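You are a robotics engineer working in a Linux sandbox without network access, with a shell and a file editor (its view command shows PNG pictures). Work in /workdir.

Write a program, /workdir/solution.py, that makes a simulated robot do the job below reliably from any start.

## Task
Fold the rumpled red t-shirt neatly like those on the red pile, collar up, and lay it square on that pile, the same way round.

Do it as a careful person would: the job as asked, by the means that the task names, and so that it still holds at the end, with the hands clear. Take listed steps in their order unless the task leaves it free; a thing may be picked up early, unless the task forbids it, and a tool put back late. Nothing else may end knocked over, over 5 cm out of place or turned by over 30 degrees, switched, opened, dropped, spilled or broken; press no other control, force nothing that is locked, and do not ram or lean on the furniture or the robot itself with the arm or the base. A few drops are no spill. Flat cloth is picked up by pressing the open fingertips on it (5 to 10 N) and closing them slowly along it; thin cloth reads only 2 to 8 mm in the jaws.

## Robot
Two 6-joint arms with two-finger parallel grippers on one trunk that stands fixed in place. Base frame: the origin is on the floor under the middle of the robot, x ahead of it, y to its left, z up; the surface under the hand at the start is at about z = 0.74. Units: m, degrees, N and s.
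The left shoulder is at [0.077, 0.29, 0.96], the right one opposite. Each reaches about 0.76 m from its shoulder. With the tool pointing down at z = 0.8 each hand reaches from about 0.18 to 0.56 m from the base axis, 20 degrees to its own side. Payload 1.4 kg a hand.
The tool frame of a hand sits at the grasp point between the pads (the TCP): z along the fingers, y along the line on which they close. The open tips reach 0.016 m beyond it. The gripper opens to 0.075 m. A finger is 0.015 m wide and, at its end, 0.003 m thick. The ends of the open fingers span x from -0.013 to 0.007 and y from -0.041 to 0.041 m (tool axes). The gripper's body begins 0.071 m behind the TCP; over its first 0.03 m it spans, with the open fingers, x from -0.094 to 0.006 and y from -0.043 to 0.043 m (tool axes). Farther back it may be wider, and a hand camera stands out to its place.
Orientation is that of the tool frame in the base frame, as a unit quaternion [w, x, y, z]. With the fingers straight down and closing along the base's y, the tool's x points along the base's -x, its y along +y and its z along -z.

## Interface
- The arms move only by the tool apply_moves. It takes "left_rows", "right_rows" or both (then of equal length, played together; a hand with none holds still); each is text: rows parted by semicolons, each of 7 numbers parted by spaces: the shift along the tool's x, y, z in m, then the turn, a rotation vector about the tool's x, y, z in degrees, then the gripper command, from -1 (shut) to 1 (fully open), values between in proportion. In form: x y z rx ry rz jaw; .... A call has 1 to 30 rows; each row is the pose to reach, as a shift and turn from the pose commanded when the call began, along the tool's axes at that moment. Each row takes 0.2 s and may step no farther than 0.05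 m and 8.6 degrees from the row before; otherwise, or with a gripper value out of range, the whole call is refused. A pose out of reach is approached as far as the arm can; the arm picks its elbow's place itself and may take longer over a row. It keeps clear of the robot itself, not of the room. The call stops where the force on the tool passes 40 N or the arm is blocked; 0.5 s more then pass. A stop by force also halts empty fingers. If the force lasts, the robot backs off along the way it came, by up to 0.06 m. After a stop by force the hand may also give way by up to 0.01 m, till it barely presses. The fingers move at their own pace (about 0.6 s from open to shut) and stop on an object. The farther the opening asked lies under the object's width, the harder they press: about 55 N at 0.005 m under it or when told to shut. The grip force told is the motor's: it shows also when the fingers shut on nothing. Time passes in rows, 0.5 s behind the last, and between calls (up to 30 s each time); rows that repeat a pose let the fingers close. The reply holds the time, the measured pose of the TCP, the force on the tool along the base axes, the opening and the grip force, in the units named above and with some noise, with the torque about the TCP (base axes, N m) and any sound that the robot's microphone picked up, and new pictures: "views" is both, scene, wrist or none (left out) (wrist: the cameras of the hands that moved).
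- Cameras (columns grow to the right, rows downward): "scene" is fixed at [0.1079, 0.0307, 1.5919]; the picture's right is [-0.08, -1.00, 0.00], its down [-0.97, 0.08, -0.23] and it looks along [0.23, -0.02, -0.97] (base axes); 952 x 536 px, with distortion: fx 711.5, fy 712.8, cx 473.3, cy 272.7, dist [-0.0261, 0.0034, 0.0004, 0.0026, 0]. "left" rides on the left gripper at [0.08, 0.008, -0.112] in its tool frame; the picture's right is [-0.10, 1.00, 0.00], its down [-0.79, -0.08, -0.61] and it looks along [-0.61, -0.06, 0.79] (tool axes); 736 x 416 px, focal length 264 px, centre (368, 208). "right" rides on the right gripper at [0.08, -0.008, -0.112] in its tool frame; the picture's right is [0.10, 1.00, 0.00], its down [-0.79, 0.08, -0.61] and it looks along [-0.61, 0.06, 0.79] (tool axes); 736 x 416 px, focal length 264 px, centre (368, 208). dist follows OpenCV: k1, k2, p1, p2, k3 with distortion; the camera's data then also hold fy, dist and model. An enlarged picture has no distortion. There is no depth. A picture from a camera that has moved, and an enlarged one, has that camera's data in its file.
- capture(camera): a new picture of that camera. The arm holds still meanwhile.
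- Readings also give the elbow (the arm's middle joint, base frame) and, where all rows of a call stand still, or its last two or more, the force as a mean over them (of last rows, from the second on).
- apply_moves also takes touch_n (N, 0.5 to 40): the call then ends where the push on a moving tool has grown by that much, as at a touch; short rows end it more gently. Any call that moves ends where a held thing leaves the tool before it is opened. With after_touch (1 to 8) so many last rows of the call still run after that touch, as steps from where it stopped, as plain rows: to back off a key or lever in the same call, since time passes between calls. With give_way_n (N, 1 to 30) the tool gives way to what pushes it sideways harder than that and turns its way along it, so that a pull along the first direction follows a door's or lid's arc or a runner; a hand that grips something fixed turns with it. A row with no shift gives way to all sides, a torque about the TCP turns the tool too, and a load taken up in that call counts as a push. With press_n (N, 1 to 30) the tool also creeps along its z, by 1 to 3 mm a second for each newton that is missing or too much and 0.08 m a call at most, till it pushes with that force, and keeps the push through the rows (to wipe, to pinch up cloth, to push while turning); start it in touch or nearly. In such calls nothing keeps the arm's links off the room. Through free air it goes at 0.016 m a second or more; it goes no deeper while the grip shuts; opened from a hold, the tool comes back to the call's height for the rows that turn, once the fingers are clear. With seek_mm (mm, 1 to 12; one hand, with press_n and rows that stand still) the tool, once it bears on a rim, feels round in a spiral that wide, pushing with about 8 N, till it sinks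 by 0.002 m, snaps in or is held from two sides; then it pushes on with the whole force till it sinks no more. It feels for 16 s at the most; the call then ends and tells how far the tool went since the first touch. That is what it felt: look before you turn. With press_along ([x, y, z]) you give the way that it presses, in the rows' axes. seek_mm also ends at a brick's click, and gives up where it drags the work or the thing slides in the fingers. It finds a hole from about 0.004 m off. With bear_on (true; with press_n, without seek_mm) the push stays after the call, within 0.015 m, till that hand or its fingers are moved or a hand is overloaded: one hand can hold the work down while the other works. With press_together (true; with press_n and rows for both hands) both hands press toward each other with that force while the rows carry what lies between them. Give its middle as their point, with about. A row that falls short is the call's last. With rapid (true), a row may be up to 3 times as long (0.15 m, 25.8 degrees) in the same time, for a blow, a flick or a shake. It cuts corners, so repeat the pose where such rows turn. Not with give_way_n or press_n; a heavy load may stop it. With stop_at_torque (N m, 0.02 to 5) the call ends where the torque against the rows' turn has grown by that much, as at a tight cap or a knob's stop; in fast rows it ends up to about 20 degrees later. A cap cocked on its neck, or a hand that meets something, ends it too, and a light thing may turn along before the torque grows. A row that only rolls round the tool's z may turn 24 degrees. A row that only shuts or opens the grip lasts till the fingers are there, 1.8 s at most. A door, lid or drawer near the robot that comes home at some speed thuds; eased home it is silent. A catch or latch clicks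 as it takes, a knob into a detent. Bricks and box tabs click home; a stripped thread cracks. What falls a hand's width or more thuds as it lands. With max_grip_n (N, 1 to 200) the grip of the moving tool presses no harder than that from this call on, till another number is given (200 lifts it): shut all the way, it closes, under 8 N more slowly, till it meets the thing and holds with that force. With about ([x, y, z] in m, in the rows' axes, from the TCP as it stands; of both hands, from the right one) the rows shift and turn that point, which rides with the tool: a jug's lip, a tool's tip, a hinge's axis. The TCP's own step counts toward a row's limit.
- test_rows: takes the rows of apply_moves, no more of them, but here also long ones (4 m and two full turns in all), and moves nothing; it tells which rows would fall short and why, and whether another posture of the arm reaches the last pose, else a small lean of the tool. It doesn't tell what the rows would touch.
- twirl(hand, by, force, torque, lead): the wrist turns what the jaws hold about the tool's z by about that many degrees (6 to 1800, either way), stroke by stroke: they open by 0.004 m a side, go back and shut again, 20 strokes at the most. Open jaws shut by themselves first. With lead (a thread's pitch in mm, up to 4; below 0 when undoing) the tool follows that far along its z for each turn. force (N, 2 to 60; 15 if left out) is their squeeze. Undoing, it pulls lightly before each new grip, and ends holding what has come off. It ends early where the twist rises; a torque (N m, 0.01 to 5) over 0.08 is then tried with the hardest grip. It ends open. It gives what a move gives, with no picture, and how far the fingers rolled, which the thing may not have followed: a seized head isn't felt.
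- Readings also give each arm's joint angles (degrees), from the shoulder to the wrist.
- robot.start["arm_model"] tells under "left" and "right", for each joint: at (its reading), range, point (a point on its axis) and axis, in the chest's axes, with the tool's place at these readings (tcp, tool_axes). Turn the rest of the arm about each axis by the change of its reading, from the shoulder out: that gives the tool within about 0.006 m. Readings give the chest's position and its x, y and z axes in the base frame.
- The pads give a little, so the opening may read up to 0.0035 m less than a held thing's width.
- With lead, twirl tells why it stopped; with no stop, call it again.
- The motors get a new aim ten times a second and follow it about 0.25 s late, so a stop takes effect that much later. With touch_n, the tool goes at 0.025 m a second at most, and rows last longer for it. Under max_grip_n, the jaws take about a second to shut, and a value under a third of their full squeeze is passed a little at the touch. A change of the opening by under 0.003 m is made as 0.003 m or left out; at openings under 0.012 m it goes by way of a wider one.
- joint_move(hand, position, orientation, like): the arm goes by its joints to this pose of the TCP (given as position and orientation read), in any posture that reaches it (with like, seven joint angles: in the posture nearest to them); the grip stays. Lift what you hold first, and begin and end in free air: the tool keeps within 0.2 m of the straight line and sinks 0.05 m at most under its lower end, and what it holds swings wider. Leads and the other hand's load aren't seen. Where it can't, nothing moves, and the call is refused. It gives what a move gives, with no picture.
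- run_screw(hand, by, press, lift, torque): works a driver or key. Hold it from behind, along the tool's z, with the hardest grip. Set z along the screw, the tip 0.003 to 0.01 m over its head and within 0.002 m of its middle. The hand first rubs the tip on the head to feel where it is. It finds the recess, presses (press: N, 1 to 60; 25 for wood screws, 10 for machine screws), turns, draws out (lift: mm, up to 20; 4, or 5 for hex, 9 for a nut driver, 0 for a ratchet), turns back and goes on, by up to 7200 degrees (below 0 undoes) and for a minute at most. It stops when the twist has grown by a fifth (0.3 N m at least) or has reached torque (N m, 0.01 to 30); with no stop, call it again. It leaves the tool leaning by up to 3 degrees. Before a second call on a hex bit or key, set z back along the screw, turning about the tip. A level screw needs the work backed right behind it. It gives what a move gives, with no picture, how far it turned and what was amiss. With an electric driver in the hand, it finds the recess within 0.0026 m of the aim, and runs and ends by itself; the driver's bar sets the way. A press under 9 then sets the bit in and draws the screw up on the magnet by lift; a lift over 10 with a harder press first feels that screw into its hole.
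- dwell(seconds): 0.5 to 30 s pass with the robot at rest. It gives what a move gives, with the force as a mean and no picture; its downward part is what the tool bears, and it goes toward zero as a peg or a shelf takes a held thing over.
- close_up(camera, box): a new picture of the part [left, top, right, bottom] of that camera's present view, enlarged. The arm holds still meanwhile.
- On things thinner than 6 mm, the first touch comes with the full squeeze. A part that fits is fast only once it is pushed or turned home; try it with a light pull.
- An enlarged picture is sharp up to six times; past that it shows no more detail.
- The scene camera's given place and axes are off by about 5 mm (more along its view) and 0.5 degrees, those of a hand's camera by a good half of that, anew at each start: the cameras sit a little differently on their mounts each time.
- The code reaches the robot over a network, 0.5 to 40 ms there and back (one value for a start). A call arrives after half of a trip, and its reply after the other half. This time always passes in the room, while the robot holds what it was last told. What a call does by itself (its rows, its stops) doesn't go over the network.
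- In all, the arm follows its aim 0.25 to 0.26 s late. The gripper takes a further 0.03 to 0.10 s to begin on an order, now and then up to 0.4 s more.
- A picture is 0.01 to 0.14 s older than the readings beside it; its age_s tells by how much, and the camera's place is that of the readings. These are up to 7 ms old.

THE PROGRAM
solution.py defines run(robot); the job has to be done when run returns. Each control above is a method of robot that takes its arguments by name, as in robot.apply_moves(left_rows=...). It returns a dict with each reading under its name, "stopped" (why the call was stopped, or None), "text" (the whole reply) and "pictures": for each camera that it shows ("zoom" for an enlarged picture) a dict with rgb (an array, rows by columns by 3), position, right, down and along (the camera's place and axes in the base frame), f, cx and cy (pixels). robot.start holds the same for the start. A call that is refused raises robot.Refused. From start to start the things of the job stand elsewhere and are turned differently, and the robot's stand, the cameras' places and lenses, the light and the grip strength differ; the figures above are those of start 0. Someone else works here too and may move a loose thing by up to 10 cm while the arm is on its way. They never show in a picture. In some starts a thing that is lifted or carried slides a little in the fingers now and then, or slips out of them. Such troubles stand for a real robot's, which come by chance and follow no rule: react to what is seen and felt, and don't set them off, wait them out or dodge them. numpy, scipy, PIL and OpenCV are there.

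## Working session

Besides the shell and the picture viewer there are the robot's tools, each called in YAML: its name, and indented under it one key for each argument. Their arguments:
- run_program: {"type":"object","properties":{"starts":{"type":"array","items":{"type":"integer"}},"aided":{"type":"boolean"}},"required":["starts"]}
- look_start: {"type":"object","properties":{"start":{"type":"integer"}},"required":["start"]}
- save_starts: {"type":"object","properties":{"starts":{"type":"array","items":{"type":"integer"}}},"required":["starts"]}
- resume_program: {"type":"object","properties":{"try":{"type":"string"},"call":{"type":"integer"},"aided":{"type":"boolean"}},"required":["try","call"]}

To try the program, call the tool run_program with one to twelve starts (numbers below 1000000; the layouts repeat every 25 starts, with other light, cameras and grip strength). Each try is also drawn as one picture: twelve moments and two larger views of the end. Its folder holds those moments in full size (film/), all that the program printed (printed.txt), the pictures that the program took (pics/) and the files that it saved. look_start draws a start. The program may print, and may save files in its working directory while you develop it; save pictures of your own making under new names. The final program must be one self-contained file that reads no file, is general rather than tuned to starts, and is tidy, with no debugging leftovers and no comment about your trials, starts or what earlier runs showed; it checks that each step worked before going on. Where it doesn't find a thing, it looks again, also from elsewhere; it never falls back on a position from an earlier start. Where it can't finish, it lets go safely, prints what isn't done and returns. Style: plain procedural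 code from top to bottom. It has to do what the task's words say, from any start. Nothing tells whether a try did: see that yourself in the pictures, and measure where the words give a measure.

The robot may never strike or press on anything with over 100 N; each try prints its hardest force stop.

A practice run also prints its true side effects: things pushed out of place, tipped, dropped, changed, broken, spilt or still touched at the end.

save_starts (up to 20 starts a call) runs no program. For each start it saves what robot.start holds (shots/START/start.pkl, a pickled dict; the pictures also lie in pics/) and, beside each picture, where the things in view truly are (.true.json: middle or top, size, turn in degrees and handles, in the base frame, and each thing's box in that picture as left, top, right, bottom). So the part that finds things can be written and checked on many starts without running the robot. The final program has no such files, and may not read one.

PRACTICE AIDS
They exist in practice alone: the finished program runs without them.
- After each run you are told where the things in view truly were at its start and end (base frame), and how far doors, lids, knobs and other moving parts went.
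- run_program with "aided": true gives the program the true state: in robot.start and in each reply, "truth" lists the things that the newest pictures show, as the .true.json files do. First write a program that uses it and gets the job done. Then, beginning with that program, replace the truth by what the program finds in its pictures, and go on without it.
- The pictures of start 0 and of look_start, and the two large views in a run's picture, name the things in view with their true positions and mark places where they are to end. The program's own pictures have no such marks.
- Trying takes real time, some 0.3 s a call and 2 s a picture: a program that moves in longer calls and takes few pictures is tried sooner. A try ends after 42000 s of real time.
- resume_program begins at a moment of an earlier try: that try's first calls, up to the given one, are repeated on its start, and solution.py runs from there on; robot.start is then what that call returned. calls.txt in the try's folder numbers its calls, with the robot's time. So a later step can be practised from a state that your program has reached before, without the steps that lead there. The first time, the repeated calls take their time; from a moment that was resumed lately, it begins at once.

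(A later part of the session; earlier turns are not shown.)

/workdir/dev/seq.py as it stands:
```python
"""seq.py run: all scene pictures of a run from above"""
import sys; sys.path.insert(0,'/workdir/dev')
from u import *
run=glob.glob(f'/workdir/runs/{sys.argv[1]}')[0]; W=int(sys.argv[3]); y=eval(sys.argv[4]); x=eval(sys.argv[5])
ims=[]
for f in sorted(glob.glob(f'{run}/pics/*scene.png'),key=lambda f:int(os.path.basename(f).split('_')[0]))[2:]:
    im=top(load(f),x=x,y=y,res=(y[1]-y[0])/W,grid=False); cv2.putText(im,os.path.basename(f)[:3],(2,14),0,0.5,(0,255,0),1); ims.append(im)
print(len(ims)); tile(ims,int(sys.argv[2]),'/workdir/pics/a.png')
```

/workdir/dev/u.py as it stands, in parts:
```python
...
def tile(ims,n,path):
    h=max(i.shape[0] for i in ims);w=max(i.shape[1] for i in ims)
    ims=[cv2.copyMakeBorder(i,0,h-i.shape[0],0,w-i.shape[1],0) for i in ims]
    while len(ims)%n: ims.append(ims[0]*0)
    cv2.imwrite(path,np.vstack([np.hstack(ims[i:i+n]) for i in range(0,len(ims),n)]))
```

View /workdir/pics/a.png

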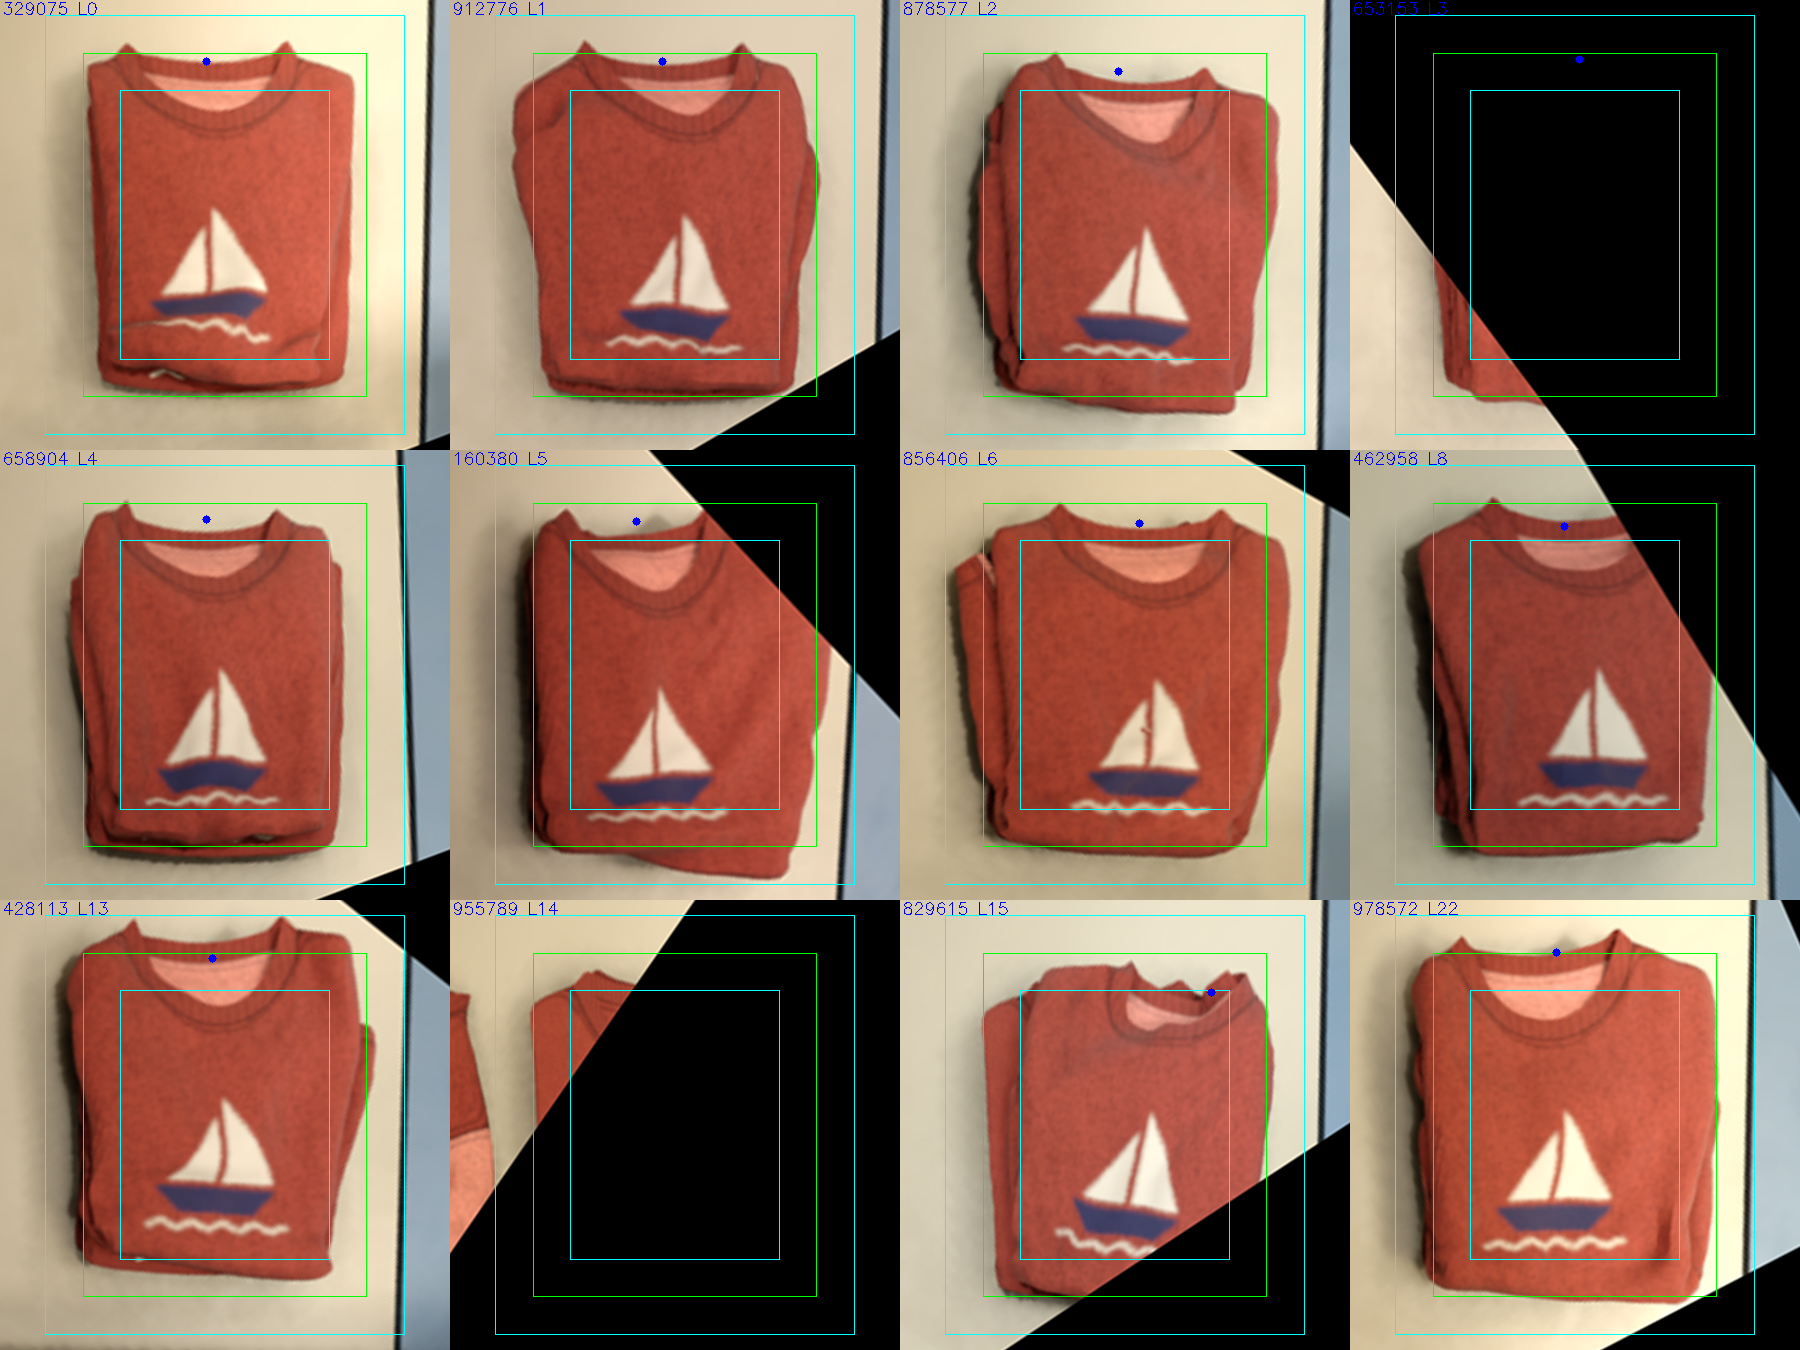

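View /workdir/runs/071_start829615/film.png

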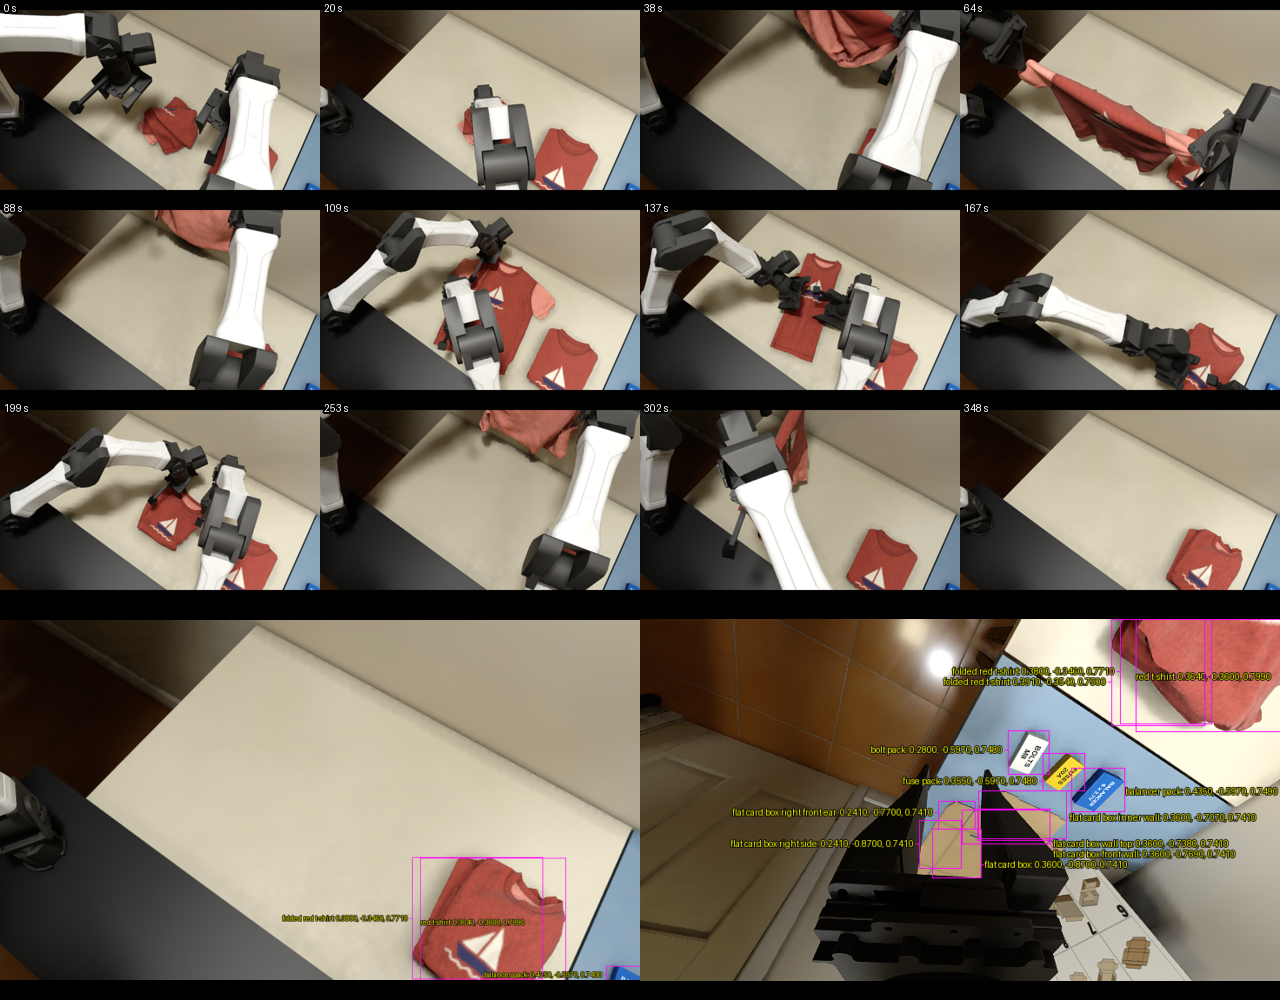

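```bash
cd /workdir && ls runs/071_start829615/pics | grep png | tr '\n' ' '; cat dev/u.py; cat src/d_see.py src/e_find.py
```

```text
000_left.png 000_right.png 000_scene.png 002_scene.png 004_right.png 008_right.png 010_right.png 012_scene.png 014_right.png 024_scene.png 026_left.png 041_scene.png 043_left.png 044_right.png 063_scene.png 065_left.png 066_right.png 079_scene.png 081_left.png 082_right.png 099_scene.png 101_right.png 104_right.png 106_left.png 107_right.png 121_scene.png 124_scene.png 127_right.png 147_scene.png 149_left.png 150_right.png 164_scene.png 166_left.png 167_right.png 180_scene.png 182_left.png 183_right.png 196_scene.png 198_left.png 199_right.png 210_scene.png 212_left.png 213_right.png 228_scene.png 230_right.png 232_right.png 234_left.png 235_right.png 247_scene.png 250_right.png import numpy as np, cv2, json, pickle, glob, os
def load(path):
    d=json.load(open(path[:-4]+'.json'))
    for k in ('position','right','down','along','dist'):
        if k in d: d[k]=np.array(d[k],float)
    d['rgb']=cv2.imread(path)[:,:,::-1].copy()
    return d
def start(s): return pickle.load(open(f'/workdir/shots/{s}/start.pkl','rb'))
def proj(c,P):
    P=np.asarray(P,float)-c['position']
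    z=np.maximum(P@c['along'],1e-3);x=P@c['right']/z;y=P@c['down']/z
    if 'dist' in c:
        k1,k2,p1,p2,k3=c['dist'];r=x*x+y*y;g=1+k1*r+k2*r*r+k3*r**3
        x,y=x*g+2*p1*x*y+p2*(r+2*x*x),y*g+p1*(r+2*y*y)+2*p2*x*y
    return np.stack([c['f']*x+c['cx'],c.get('fy',c['f'])*y+c['cy']],-1)
def top(c,z=0.74,x=(0,0.95),y=(-0.7,0.7),res=0.002,grid=True):
    X,Y=np.meshgrid(np.arange(x[1],x[0],-res),np.arange(y[1],y[0],-res),indexing='ij')
    uv=proj(c,np.stack([X,Y,X*0+z],-1)).astype(np.float32)
    im=cv2.remap(c['rgb'][:,:,::-1].copy(),uv[...,0],uv[...,1],cv2.INTER_LINEAR)
    if grid:
        for gx in np.arange(np.ceil(x[0]*10),x[1]*10+.01)/10:
            r=int(round((x[1]-gx)/res)); cv2.putText(im,f'{gx:.1f}',(0,r+4),0,0.4,(255,255,0))
            for gy in np.arange(np.ceil(y[0]*10),y[1]*10+.01)/10:
                q=int(round((y[1]-gy)/res)); cv2.drawMarker(im,(q,r),(255,255,0),0,5)
                cv2.putText(im,f'{gy:.1f}',(q-12,10),0,0.4,(255,255,0))
    return im
def tile(ims,n,path):
    h=max(i.shape[0] for i in ims);w=max(i.shape[1] for i in ims)
    ims=[cv2.copyMakeBorder(i,0,h-i.shape[0],0,w-i.shape[1],0) for i in ims]
    while len(ims)%n: ims.append(ims[0]*0)
    cv2.imwrite(path,np.vstack([np.hstack(ims[i:i+n]) for i in range(0,len(ims),n)]))

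# ---------------------------------------------------------------- pictures

def disc(radius):
    return cv2.getStructuringElement(cv2.MORPH_ELLIPSE, (2 * radius + 1, 2 * radius + 1))


def grown(mask, radius):
    return cv2.dilate(mask.astype(np.uint8), disc(radius)) > 0


def shrunk(mask, radius):
    return cv2.erode(mask.astype(np.uint8), disc(radius), borderValue=0) > 0


def patches(mask, least_area):
    """The connected parts of a chart's mask with their holes filled, the largest first."""
    borders = cv2.findContours(mask.astype(np.uint8), cv2.RETR_EXTERNAL, cv2.CHAIN_APPROX_SIMPLE)[0]
    borders = sorted((b for b in borders if cv2.contourArea(b) * CELL**2 > least_area), key=cv2.contourArea)
    return [cv2.fillPoly(np.zeros(mask.shape, np.uint8), [b], 1) > 0 for b in borders[::-1]]


def area(mask):
    return np.count_nonzero(mask) * CELL**2


def value_at(chart, points):
    cells = np.clip(np.rint((points - GRID[0, 0]) / CELL).astype(int), 0, np.array(chart.shape) - 1)
    return chart[cells[..., 0], cells[..., 1]]


def camera_axes(picture):
    return np.array([picture["right"], picture["down"], picture["along"]])


def project(picture, points):
    """The column, row and depth at which points appear in a picture."""
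    x, y, depth = np.moveaxis(((points - picture["position"]) @ camera_axes(picture).T).astype(np.float32), -1, 0)
    x, y = (np.clip(v / np.maximum(depth, 1e-4), -2, 2) for v in (x, y))
    k1, k2, p1, p2, k3 = picture.get("dist", np.zeros(5))
    r = x * x + y * y
    gain = 1 + r * (k1 + r * (k2 + r * k3))
    x, y = x * gain + 2 * p1 * x * y + p2 * (r + 2 * x * x), y * gain + p1 * (r + 2 * y * y) + 2 * p2 * x * y
    return picture["f"] * x + picture["cx"], picture.get("fy", picture["f"]) * y + picture["cy"], depth


def from_above(picture, image, height):
    """An image of the picture's size, charted as if all in it lay at that height over the table."""
    columns, rows, _ = project(picture, np.dstack([GRID, np.full(GRID.shape[:2], TABLE + height)]))
    return cv2.remap(image, columns.astype(np.float32), rows.astype(np.float32), cv2.INTER_NEAREST)


def behind_gripper(column, row, opening):
    """By how many pixels a place in a hand's picture lies within the outline of its own gripper."""
    halves = np.array([-150, 14, 52, 90, 160]) + opening * np.array([-900, 950, 1350, 1700, 700])
    return np.minimum(np.interp(row, [0, 160, 225, 285, 310], halves) - np.abs(column - 368), row - 160)


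def sort_colours(picture, camera):
    """What each pixel shows. The shirt's front is red; its back and its sleeves are pale. Shade and glare falsify colours."""
    red, green, blue = np.moveaxis(np.log(cv2.GaussianBlur(picture["rgb"].astype(np.float32), (0, 0), 1) + 4), -1, 0)
    redness = red - green - 0.55 * (green - blue)
    kinds = np.full(red.shape, OTHER, np.uint8)
    glare, shade = np.maximum(red - 5.5, 0), np.maximum(3.4 - red, 0)
    cloth = redness > 0.2 + np.maximum(green - blue - 0.4, 0) + 0.5 * shade - 1.8 * glare
    if camera == "scene":
        cloth &= red > np.percentile(red, 95) - 1.75
    if cloth.any():
        kinds[cloth] = PALE
        level = np.percentile(redness[cloth], 70)
        level = max(level, 0.85 * state["first red"].setdefault(camera, level))
        kinds[cloth & (cv2.blur(redness, (3, 3)) > 0.72 * level)] = RED
    kinds[blue - green > 0.03] = BLUE
    for hand in HANDS:
        if hand == camera:
            kinds[behind_gripper(*np.indices(kinds.shape)[::-1], state["reply"][hand + "_width"]) > 0] = UNSEEN
            continue
        for column, row, depth, radius in zip(*project(picture, arm_shape(hand, measured(hand))[1][0]), RADII):
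            if depth > 0.08:
                cv2.circle(kinds, (int(column), int(row)), int(picture["f"] * (radius + 0.012) / depth), UNSEEN, -1)
    return kinds


def take_picture(camera):
    reply = state["robot"].capture(camera=camera)
    picture = dict(reply["pictures"][camera])
    if camera in HANDS:
        picture["position"] = picture["position"] - np.eye(3)[2] * sag(camera, measured(camera))
    state["truth"] = reply.get("truth") or state.get("truth")  # dbg
    picture["kinds"] = sort_colours(picture, camera)
    if camera == "scene": state["scene"] = {k: v for k, v in picture.items() if k not in ("rgb", "kinds")}  # dbg
    state["last"] = picture  # dbg
    return picture


def chart_of(picture, height=0.006):
    return from_above(picture, picture["kinds"], height)


def overlook(hand, frame, size):
    """A pose from which the hand's camera sees a rectangle on the table, from as nearly above it as it can."""
    place, view, focal = state["mounts"][hand]
    leans = LEANS[length(LEANS) < 65]
    yaws = bearing(hand, frame) + np.arange(-105, 106, 15)
    poses = np.array([(0, 0, 0, yaw, *lean, 0) for yaw in yaws for lean in leans])
    axes = tool_axes(poses)
    marks = out_of(frame, [size * (i, j) for i in np.linspace(-0.5, 0.5, 5) for j in np.linspace(-0.5, 0.5, 5)])
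    found = []
    for back, height in ((0, 0.42), (0.07, 0.42), (0.14, 0.4), (0.21, 0.38)):
        eye = np.r_[out_of(frame, [-back, 0]), TABLE + height]
        x, y, depth = np.moveaxis((np.c_[marks, np.full(len(marks), TABLE + 0.04)] - eye) @ axes @ view.T, -1, 0)
        column, row = 368 + focal * x / np.maximum(depth, 0.01), 208 + focal * y / np.maximum(depth, 0.01)
        free = np.min([-behind_gripper(column, row, 0), row, 416 - row, 350 - np.abs(column - 368)], (0, 2))
        poses[:, :3] = eye - axes @ place
        cost = np.maximum(22 - free, 0) / 5 + np.maximum(0.015 - clearance(hand, poses), 0) * 2000 + back * 15
        cost += length(poses[:, 4:6]) / 60 + np.abs(poses[:, 3] - state[hand][3]) / 200
        found.append((cost.min(), poses[cost.argmin()].copy()))
    return min(found, key=lambda f: f[0])[1]


def edges(mask, seen):
    """The (row, column) places along a mask's edge where both sides are seen, and the way outward at each."""
    soft = cv2.GaussianBlur(mask.astype(np.float32), (0, 0), 1.2)
    at = np.nonzero((soft > 0.5) & ~shrunk(soft > 0.5, 1) & shrunk(seen, 5))
    outward = -unit(np.stack([slope[at] for slope in np.gradient(soft)], -1))
    return np.stack(at, -1) + outward / 2, outward


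def corrected(picture, tip, error):
    """A hand's picture with its camera turned about the fingertips and shifted."""
    turn = Rotation.from_rotvec(error[3:]).as_matrix()
    axes = {name: turn @ picture[name] for name in ("right", "down", "along")}
    return dict(picture, position=tip + turn @ (picture["position"] - tip) + error[:3], **axes)


def landing(picture, pixels):
    """Where the rays through (row, column) places meet cloth that lies on the table."""
    slopes = (pixels[:, ::-1] - [picture["cx"], picture["cy"]]) / picture["f"]
    rays = np.c_[slopes, np.ones(len(slopes))] @ camera_axes(picture)
    return picture["position"][:2] + rays[:, :2] * (picture["position"][2] - TABLE - 0.006) / np.maximum(-rays[:, 2:], 0.01)


def by_pile(picture, points, margin):
    """Whether places on the table lie at the pile, or behind it as the picture sees them."""
    eye = picture["position"]
    on_sight_line = points + (eye[:2] - points) * PILE_HEIGHT / (eye[2] - TABLE)
    return inside(state["pile"], FOLDED_SIZE, np.array([points, on_sight_line])).max(0) > -margin


def register(hand, picture, chart):
    """Fits the cloth's edges in a hand's picture to the chart: the hand's error, and the share of edges that fit."""
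    cells, normals = edges(chart >= PALE, chart != UNSEEN)
    marks = GRID[0, 0] + cells * CELL
    cloth, light = picture["kinds"] >= PALE, cv2.blur(picture["rgb"][..., 0], (5, 5))
    dark = shrunk(~cloth & (light < 0.33 * np.percentile(light, 95)), 6)
    pixels, outward = edges(cloth & grown(shrunk(cloth, 6), 12), (picture["kinds"] != UNSEEN) & ~grown(dark, 6))
    tip, eye = measured(hand)[:3], picture["position"]
    spots = landing(picture, pixels)
    steep = length(spots - eye[:2]) < 2.5 * (eye[2] - TABLE)
    free = ~by_pile(picture, spots - state["offset"], 0.03) & (inside(state["table"], TABLE_SIZE, spots) > 0)
    chosen = np.flatnonzero(steep & free)[::2]
    expected, spread = np.r_[-state["offset"], 0, 0, 0, 0], np.array([state["doubt"]] * 2 + [0.008] + [0.05] * 3)
    if len(chosen) < 30 or len(marks) < 30:
        return expected, 0
    pixels, outward, error = pixels[chosen], outward[chosen], expected
    tree = cKDTree(np.c_[marks, 0.02 * normals])
    for gate in np.geomspace(0.03, 0.004, 14):
        spots = landing(corrected(picture, tip, error), pixels)
        steps = landing(corrected(picture, tip, error), pixels + outward) - spots
        nearest = tree.query(np.c_[spots, 0.02 * unit(steps)])[1]
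        normal, miss = normals[nearest], spots - marks[nearest]
        charted = value_at(chart, spots) != UNSEEN
        slant = np.abs((normal * (spots - eye[:2])).sum(1)) / (eye[2] - TABLE)
        weight = charted * np.sqrt(np.minimum(length(steps), 0.002) / 0.01) / (0.0015 + 0.004 * slant + 0.01 * length(spots - tip[:2]))
        weight /= 1 + (length(miss) / gate) ** 2
        moved = [landing(corrected(picture, tip, error + 1e-4 * e), pixels) - spots for e in np.eye(6)]
        slopes = (np.array(moved) * normal).sum(-1).T / 1e-4
        system = np.vstack([slopes * weight[:, None], np.diag(1 / spread)])
        wanted = np.r_[-(miss * normal).sum(1) * weight, (expected - error) / spread]
        error = error + np.linalg.lstsq(system, wanted, rcond=None)[0]
    return error, np.count_nonzero(charted & (length(miss) < 0.005 + 0.006 * slant)) / max(np.count_nonzero(charted), 30)


# ---------------------------------------------------------------- the pile and the table

def find_print(chart, garment):
    """The frame of the boat on a garment, at its hull and headed for the collar, and how much of it shows."""
    hulls = patches(garment & (chart == BLUE), 0.0003)
    if not hulls:
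        return None, 0
    hull = GRID[hulls[0]]
    white = GRID[garment & (chart == OTHER)] - hull.mean(0)
    white = white[length(white) < 0.09]
    if len(white) < 150:
        return None, 0
    up = np.linalg.eigh(np.cov(hull.T))[1][:, 0]
    up *= np.sign(up @ white.mean(0))
    return np.r_[hull.mean(0), heading(up)], (len(hull) + len(white)) * CELL**2 / PRINT_AREA


def find_pile(picture):
    """The frame of the pile's top shirt as a picture shows it, or None."""
    chart = chart_of(picture, PILE_HEIGHT)
    near = length(GRID - state["pile"][:2]) < 0.22 if "pile" in state else True
    for patch in patches((chart >= PALE) & near, 0.012):
        boat, shown = find_print(chart, patch)
        if shown > 0.75 and area(patch) < 0.055:
            return ahead_of(boat, HULL_TO_MIDDLE)
    return None


def follow_pile(scene):
    """Notes where the pile is now, if the scene picture shows it."""
    pile = find_pile(scene)
    if pile is not None and length((pile - state["pile"]) / [1, 1, 200]) < 0.14:
        state["pile"] = pile


def feel_for_pile():
    """Looks at the pile's print from just above it, and gives its middle as the hands reckon places."""
    pile = state["pile"]
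    middle = pile[:2] + state["offset"]
    for _ in range(3):
        wish = np.r_[middle - 0.035 * way(pile[2]), TABLE + PILE_HEIGHT + 0.045, pile[2], 0, 0, 0]
        travel(stance({"right": wish})[0])
        chart = chart_of(take_picture("right"), PILE_HEIGHT)
        hulls = patches((chart == BLUE) & (length(GRID - middle + HULL_TO_MIDDLE * way(pile[2])) < 0.1), 0.0002)
        if not hulls:
            break
        middle = GRID[hulls[0]].mean(0) + HULL_TO_MIDDLE * way(pile[2])
        dbg("pile felt", middle, area(hulls[0]), (chart[grown(hulls[0], 2)] == UNSEEN).any())  # dbg
        if not (chart[grown(hulls[0], 2)] == UNSEEN).any():
            break
    return middle


def search_pile(scene):
    """Looks with the hands' cameras at places beside the shirt that the scene camera misses."""
    chart = chart_of(scene)
    cloth = patches(chart >= PALE, 0.012)
    centre = GRID[cloth[0] if cloth else chart != UNSEEN].mean(0)
    places = [centre + reach * way(angle) for angle, reach in ((-90, 0.3), (0, 0), (-45, 0.3), (90, 0.3), (45, 0.3))]
    for place in sorted(places, key=lambda p: (chart[length(GRID - p) < 0.16] != UNSEEN).all()):
        hand = "left" if place[1] > 0.1 else "right"
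        travel({hand: overlook(hand, np.r_[place, bearing(hand, place)], np.array([0.26, 0.3]))})
        pile = find_pile(take_picture(hand))
        dbg("search", place, pile)  # dbg
        if pile is not None:
            return pile
        park()
    return None


def find_table(scene, guess):
    """Fits the table's outline, which is brighter than what surrounds it, near a guess."""
    bright = np.log(cv2.GaussianBlur(scene["rgb"].astype(np.float32), (0, 0), 1.5)[..., :2].mean(-1) + 20)
    chart = chart_of(scene, 0)
    usable = shrunk((chart != UNSEEN) & (chart != RED), 6) & ((GRID[..., 0] > 0.235) | (np.abs(GRID[..., 1]) > 0.52))
    slopes = np.stack(np.gradient(from_above(scene, bright, 0)), -1)
    usable &= length(slopes) > 0.008
    places, slopes = GRID[usable], slopes[usable] / np.maximum(length(slopes[usable]), 0.03)[:, None]
    shifts = np.arange(-0.14, 0.14, 0.004)
    found = []
    for angle in guess[2] + np.arange(-9, 9.1, 0.5):
        frame = np.r_[guess[:2], angle]
        at, rise = into(frame, places), slopes @ way([angle, angle + 90]).T
        score, shift = 0, np.zeros(2)
        for axis in (0, 1):
            votes = -60 * np.abs(shifts[1:] - 0.002)
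            for side in (1, -1):
                weights = np.maximum(-side * rise[:, axis] - np.abs(rise[:, 1 - axis]), 0)
                weights *= np.abs(at[:, 1 - axis]) < TABLE_SIZE[1 - axis] / 2
                counts = np.histogram(at[:, axis] - side * TABLE_SIZE[axis] / 2, shifts, weights=weights)[0]
                votes = votes + np.convolve(counts, [0.25, 0.5, 0.25], "same")
            score, shift[axis] = score + votes.max(), shifts[votes.argmax()] + 0.002
        found.append((score, np.r_[out_of(frame, shift), angle]))
    return max(found, key=lambda f: f[0])[1]


def survey():
    """Finds the pile and the table that it lies on."""
    park()
    scene = take_picture("scene")
    pile = seen_from_above = find_pile(scene)
    if pile is None:
        pile = search_pile(scene)
    if pile is None:
        return False
    state["pile"] = pile
    state["table"] = find_table(scene, np.r_[out_of(pile, PILE_TO_TABLE_MIDDLE), pile[2]])
    if seen_from_above is None:
        pile[2] = state["table"][2]
        pile[:2] = feel_for_pile()
        state["table"] = find_table(scene, np.r_[out_of(pile, PILE_TO_TABLE_MIDDLE), pile[2]])
    in_view = from_above(scene, np.ones(scene["kinds"].shape, np.uint8), 0)
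    state["in view"] = CELL * (cv2.distanceTransform(in_view, cv2.DIST_L2, 3) - cv2.distanceTransform(1 - in_view, cv2.DIST_L2, 3))
    dbg("pile", pile, "table", state["table"], into(state["table"], pile[:2]))  # dbg
    return True


# ---------------------------------------------------------------- the shirt

def chart_beside_pile(picture):
    """A chart of the table in which the pile, and what it hides, counts as unseen."""
    return np.where(by_pile(picture, GRID, 0.012), UNSEEN, chart_of(picture))


def look():
    """Charts the shirt with the arms out of the way. A hand's camera adds what the scene camera misses."""
    park()
    scene = take_picture("scene")
    if not state["covered"]:
        follow_pile(scene)
    chart = chart_beside_pile(scene)
    on_table = inside(state["table"], TABLE_SIZE, GRID)
    for looks in range(3):
        found = patches(grown(shrunk((chart >= BLUE) & (on_table > -0.02) & (GRID[..., 0] > TRUNK[0]), 1), 1) & grown(chart >= PALE, 8), 0.012)
        hidden = (chart == UNSEEN) & (on_table > 0.01) & (inside(state["pile"], FOLDED_SIZE, GRID) < -0.05)
        missing = GRID[hidden & grown(found[0], 2)] if found else GRID[shrunk(hidden, 25) & (GRID[..., 0] > 0.2)]
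        if len(missing) < 50 or looks == 2:
            break
        place = missing[length(missing - missing[0]) < 0.35].mean(0)
        hand = "left" if place[1] > 0 else "right"
        travel({hand: overlook(hand, np.r_[place, bearing(hand, place)], np.array([0.22, 0.22]))})
        picture = take_picture(hand)
        error = register(hand, picture, chart)[0]
        dbg("filled in", hand, place, error[:3], np.degrees(error[3:]).round(1))  # dbg
        chart = np.where(chart == UNSEEN, chart_beside_pile(corrected(picture, measured(hand)[:3], error)), chart)
    keep("look", chart=chart, mask=found[0] if found else None)  # dbg
    return describe(chart, found[0]) if found else None


def section(places, axis, at):
    """Where places begin and end along the line on which the coordinate of that axis has this value."""
    on_line = places[np.abs(places[:, axis] - at) < 0.003, 1 - axis]
    return np.array([on_line.min() - 0.001, on_line.max() + 0.001]) if len(on_line) else np.zeros(2)


def describe(chart, mask):
    """The shirt's outline and pale parts. Where its front shows, also its frame: the hull, the way to the neck."""
    pale = [GRID[patch] for patch in patches(grown(shrunk(mask & (chart == PALE), 2), 2), 0.0002)]
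    shirt = {"chart": chart, "mask": mask, "points": GRID[mask], "pale": pale, "frame": None, "neck": None}
    boat, shown = find_print(chart, mask)
    if shown < 0.45:
        boat, shown = find_print(chart, patches(shrunk(grown(mask, 16), 16) | mask, 0)[0])
    if shown < 0.45:
        return shirt
    necks = [part for part in pale if length(into(boat, part.mean(0)) - [0.16, 0]) < 0.05 and len(part) < 1000]
    if necks:
        shirt["neck"] = necks[0].mean(0)
        shirt["pale"] = [part for part in pale if part is not necks[0]]
    return dict(shirt, frame=boat)


def sections_in_view(shirt, frame, stations):
    """Those of the distances ahead at which both rims of the shirt are seen, and where the rims lie there."""
    places = into(frame, shirt["points"])
    rims = np.array([section(places, 0, at) for at in stations])
    outside = out_of(frame, np.dstack([np.c_[stations, stations], rims + [-0.005, 0.005]]))
    seen = (value_at(shirt["chart"], outside) != UNSEEN).all(1)
    return (stations[seen], rims[seen]) if seen.sum() > 2 else (stations, rims)


def straightened(shirt, stations):
    """A frame along the middle of the shirt's outline at these distances ahead of the hull, and the shirt in it."""
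    frame = shirt["frame"]
    for _ in range(2):
        seen, rims = sections_in_view(shirt, frame, stations)
        slope, aside = np.polyfit(seen, rims.mean(1), 1)
        frame = np.r_[out_of(frame, [0, aside]), frame[2] + np.degrees(np.arctan(slope))]
    return frame, into(frame, shirt["points"])
```

```bash
cd /workdir && python3 - <<'EOF'
import cv2,numpy as np,sys
sys.path.insert(0,'dev'); import u
d='runs/071_start829615/pics/'
ims=[cv2.imread(d+f) for f in ('101_right.png','127_right.png','230_right.png','250_right.png')]
ims+=[cv2.resize(cv2.imread(d+f),(736,416)) for f in ('228_scene.png','247_scene.png')]
u.tile(ims,2,'pics/a.png')
EOF
tail -25 runs/071_start829615/calls.txt | cut -c1-220
```

```text
198 308.3 s apply_moves
199 312.4 s apply_moves
200 312.4 s capture
201 317.2 s apply_moves
202 317.2 s capture
203 320.0 s apply_moves
204 320.0 s capture
205 322.9 s apply_moves
206 322.9 s capture
207 323.0 s capture
208 324.6 s apply_moves
209 325.7 s apply_moves
210 326.4 s apply_moves
211 327.1 s apply_moves
212 327.9 s apply_moves
213 328.6 s apply_moves
214 330.2 s apply_moves
215 331.0 s apply_moves
216 335.8 s apply_moves
217 338.9 s apply_moves
218 338.9 s capture
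219 343.8 s apply_moves
220 346.0 s apply_moves
221 346.0 s capture
222 348.4 s apply_moves
```

View /workdir/pics/a.png

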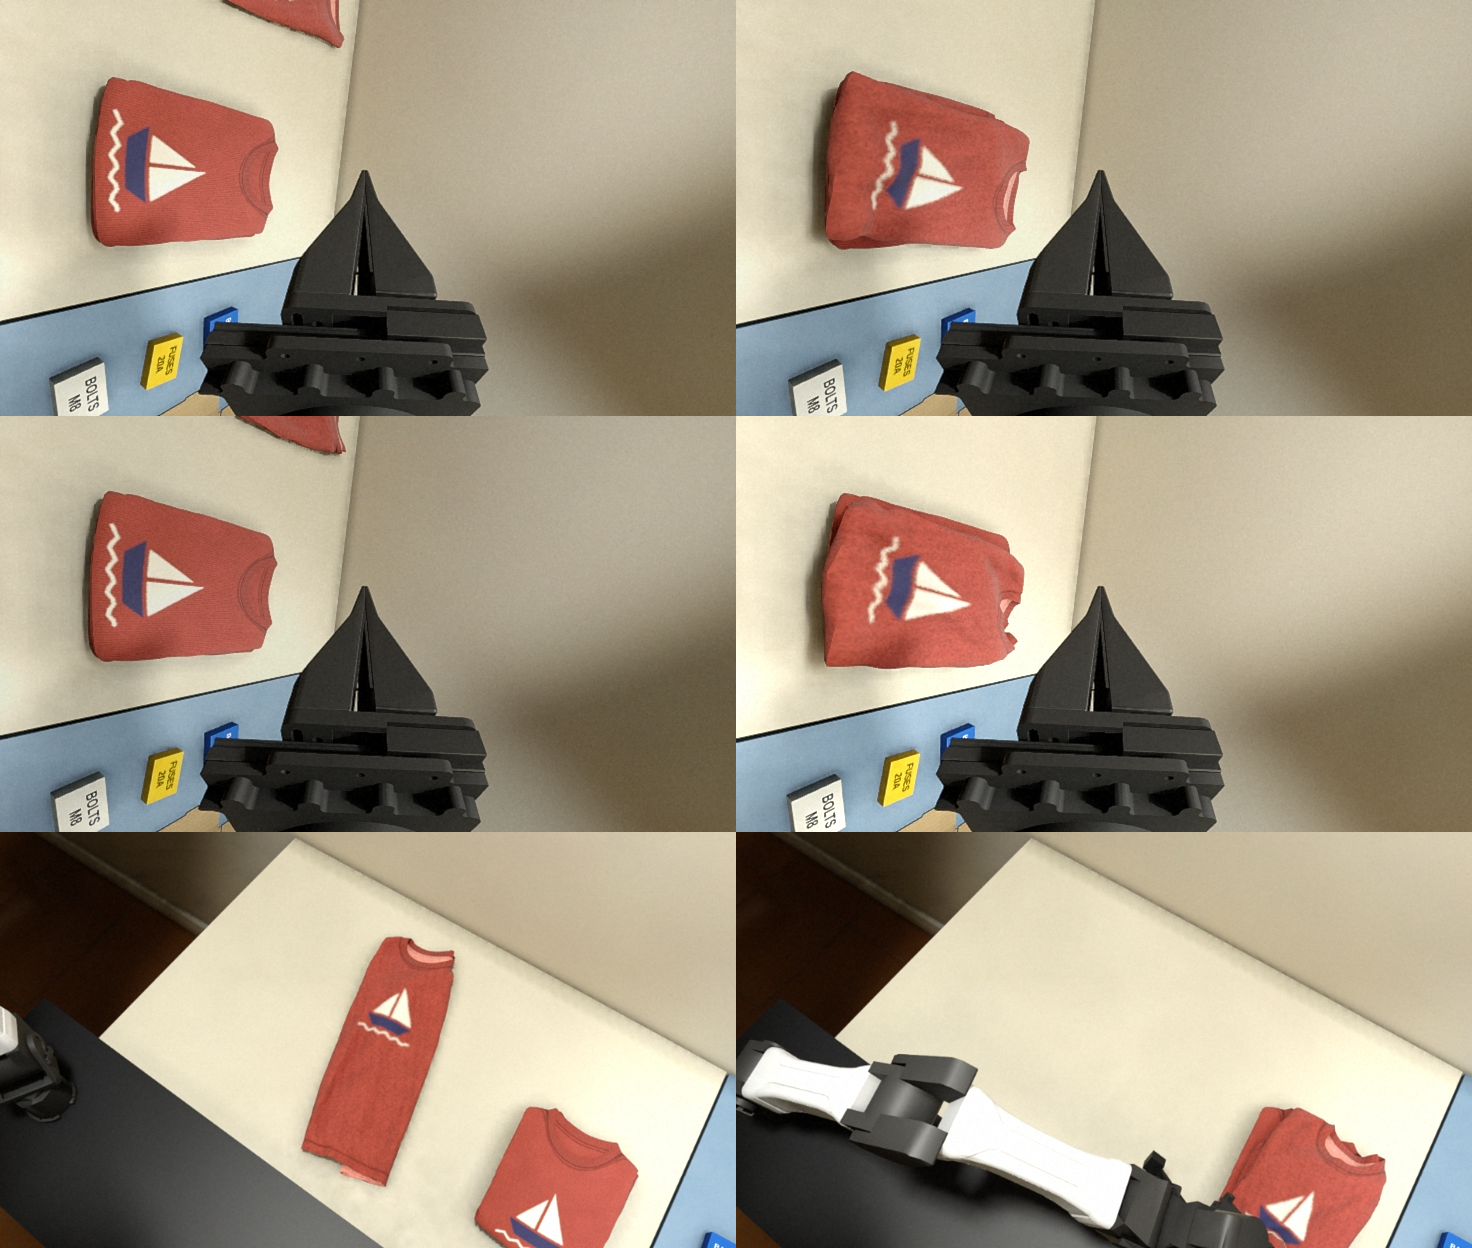

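```bash
cd /workdir && python3 dev/seq.py '071_start955789' 10 190 '(-0.15,0.65)' '(0.15,0.85)'; cat runs/071_start955789/printed.txt; grep -v -E 'apply_moves$|capture$' runs/071_start955789/calls.txt | head
```

```text
61
Not done: the shirt is not folded and lies on the table.
```

View /workdir/pics/a.png

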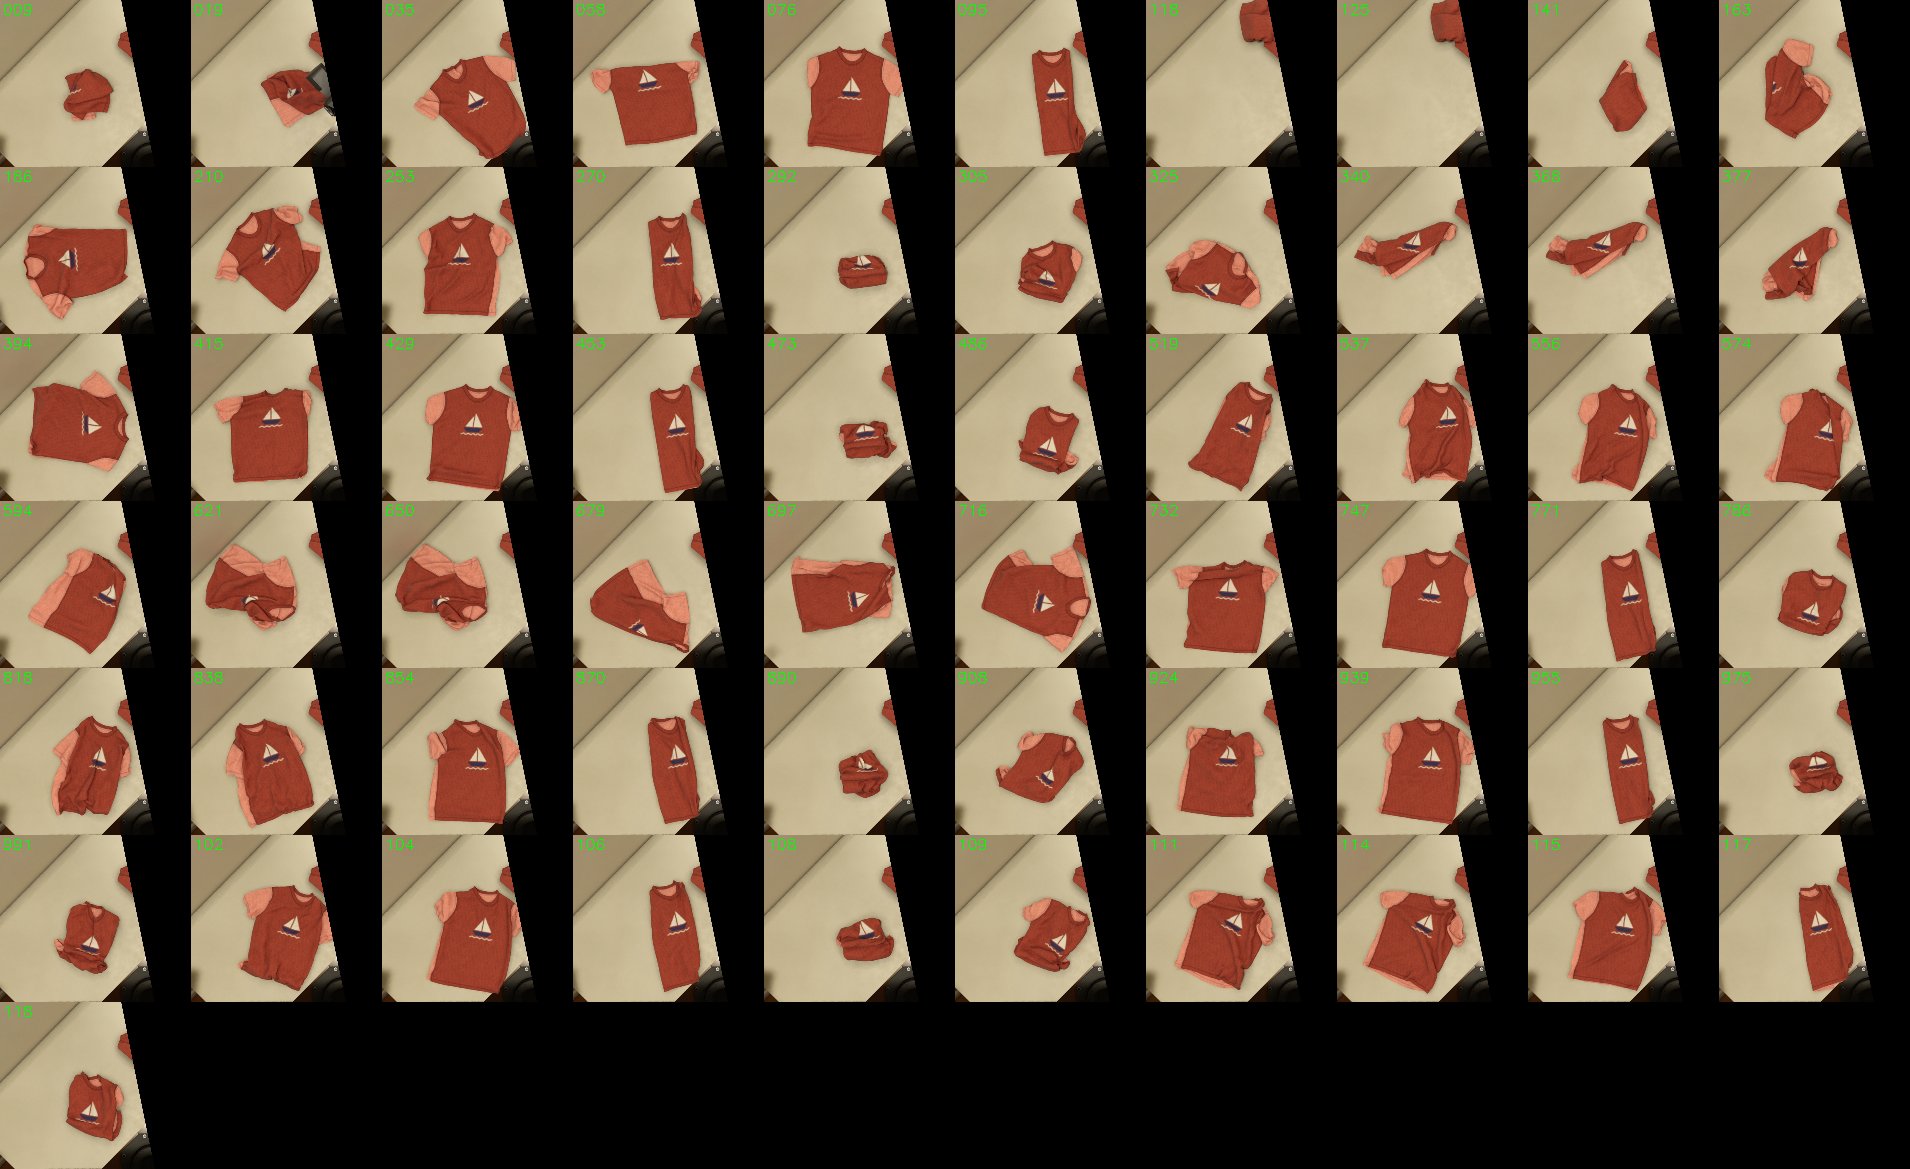

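```bash
cd /workdir && ls runs/071_start955789/pics | grep png | sort -n | tr '\n' ' ' | cut -c1-1800; echo; sed -n 78,125p runs/071_start955789/calls.txt | tr '\n' ';'; echo; sed -n 245,275p runs/071_start955789/calls.txt | tr '\n' ';'; ls runs/071_start955789 runs/071_start955789/film; cat runs/071_start955789/pics/095_scene.json | tr -d ' \n'
```

```text
000_left.png 000_right.png 000_scene.png 002_scene.png 004_right.png 007_right.png 009_scene.png 011_right.png 019_scene.png 021_left.png 035_scene.png 037_left.png 038_right.png 058_scene.png 060_left.png 061_right.png 076_scene.png 078_left.png 079_right.png 095_scene.png 097_right.png 100_right.png 102_left.png 103_right.png 118_scene.png 120_left.png 122_left.png 125_scene.png 127_left.png 129_left.png 141_scene.png 143_left.png 144_right.png 163_scene.png 165_left.png 166_right.png 186_scene.png 188_left.png 189_right.png 210_scene.png 212_left.png 213_right.png 253_scene.png 255_left.png 256_right.png 270_scene.png 272_right.png 274_right.png 276_left.png 277_right.png 292_scene.png 305_scene.png 307_left.png 308_right.png 325_scene.png 327_left.png 328_right.png 340_scene.png 342_left.png 343_right.png 368_scene.png 370_left.png 377_scene.png 379_left.png 380_right.png 394_scene.png 396_left.png 397_right.png 415_scene.png 417_left.png 418_right.png 429_scene.png 431_left.png 432_right.png 453_scene.png 455_right.png 457_right.png 459_right.png 461_left.png 462_right.png 473_scene.png 486_scene.png 488_left.png 489_right.png 519_scene.png 521_left.png 522_right.png 537_scene.png 539_left.png 540_right.png 556_scene.png 558_left.png 559_right.png 574_scene.png 576_left.png 577_right.png 594_scene.png 596_left.png 597_right.png 621_scene.png 623_left.png 624_right.png 650_scene.png 652_left.png 653_right.png 679_scene.png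 681_left.png 682_right.png 697_scene.png 699_left.png 700_right.png 716_scene.png 718_left.png 719_right.png 732_scene.png 734_left.png 735_right.png 747_scene.png 749_left.png 750_right.png 771_scene.png 786_scene.png 788_left.png 789_right.png 818_scene.png 820_left.png 821_right.png 838_scene.png 840_left.png 841_right.png 854_scene.png 856_lef

78 128.8 s apply_moves;79 128.8 s capture;80 133.7 s apply_moves;81 133.7 s capture;82 136.7 s apply_moves;83 136.8 s capture;84 140.2 s apply_moves;85 140.3 s capture;86 140.3 s capture;87 142.2 s apply_moves;88 143.3 s apply_moves;89 144.1 s apply_moves;90 144.8 s apply_moves;91 145.6 s apply_moves;92 146.3 s apply_moves;93 147.1 s apply_moves;94 148.9 s apply_moves;95 149.7 s apply_moves;96 155.8 s apply_moves;97 156.8 s apply_moves;98 161.6 s apply_moves;99 161.6 s capture;100 165.4 s apply_moves;101 165.4 s capture;102 169.9 s apply_moves;103 169.9 s capture;104 172.9 s apply_moves;105 173.0 s capture;106 176.7 s apply_moves;107 176.8 s capture;108 181.2 s apply_moves;109 181.3 s capture;110 182.1 s apply_moves;111 183.2 s apply_moves;112 184.0 s apply_moves;113 184.7 s apply_moves;114 185.5 s apply_moves;115 186.8 s apply_moves;116 187.6 s apply_moves;117 190.9 s apply_moves;118 193.9 s apply_moves;119 193.9 s capture;120 199.1 s apply_moves;121 199.1 s capture;122 199.2 s capture;123 200.2 s apply_moves;124 201.8 s apply_moves;125 202.5 s apply_moves;
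245 386.1 s capture;246 386.2 s capture;247 388.1 s apply_moves;248 389.2 s apply_moves;249 389.9 s apply_moves;250 390.8 s apply_moves;251 391.5 s apply_moves;252 392.3 s apply_moves;253 393.1 s apply_moves;254 393.8 s apply_moves;255 395.4 s apply_moves;256 396.2 s apply_moves;257 401.0 s apply_moves;258 405.1 s apply_moves;259 409.9 s apply_moves;260 410.0 s capture;261 414.5 s apply_moves;262 415.5 s apply_moves;263 416.8 s apply_moves;264 417.5 s apply_moves;265 419.2 s apply_moves;266 419.9 s apply_moves;267 420.7 s apply_moves;268 423.7 s apply_moves;269 424.4 s apply_moves;270 428.9 s apply_moves;271 433.6 s apply_moves;272 433.7 s capture;273 438.8 s apply_moves;274 438.8 s capture;275 438.9 s capture;runs/071_start955789:
calls.txt
film
film.png
pics
printed.txt
solution.py

runs/071_start955789/film:
00_0s.png
01_137s.png
02_410s.png
03_595s.png
04_883s.png
05_1069s.png
06_1184s.png
07_1378s.png
08_1564s.png
09_1690s.png
10_1778s.png
11_1859s.png
{"position":[0.3901,0.0341,1.5978],"right":[0.98,0.199,0.0],"down":[0.1854,-0.9131,-0.3632],"along":[-0.0723,0.3559,-0.9317],"f":711.5,"cx":473.3,"cy":272.7,"fy":712.8,"dist":[-0.0261,0.0034,0.0004,0.0026,0],"model":"radial","age_s":0.031}
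```

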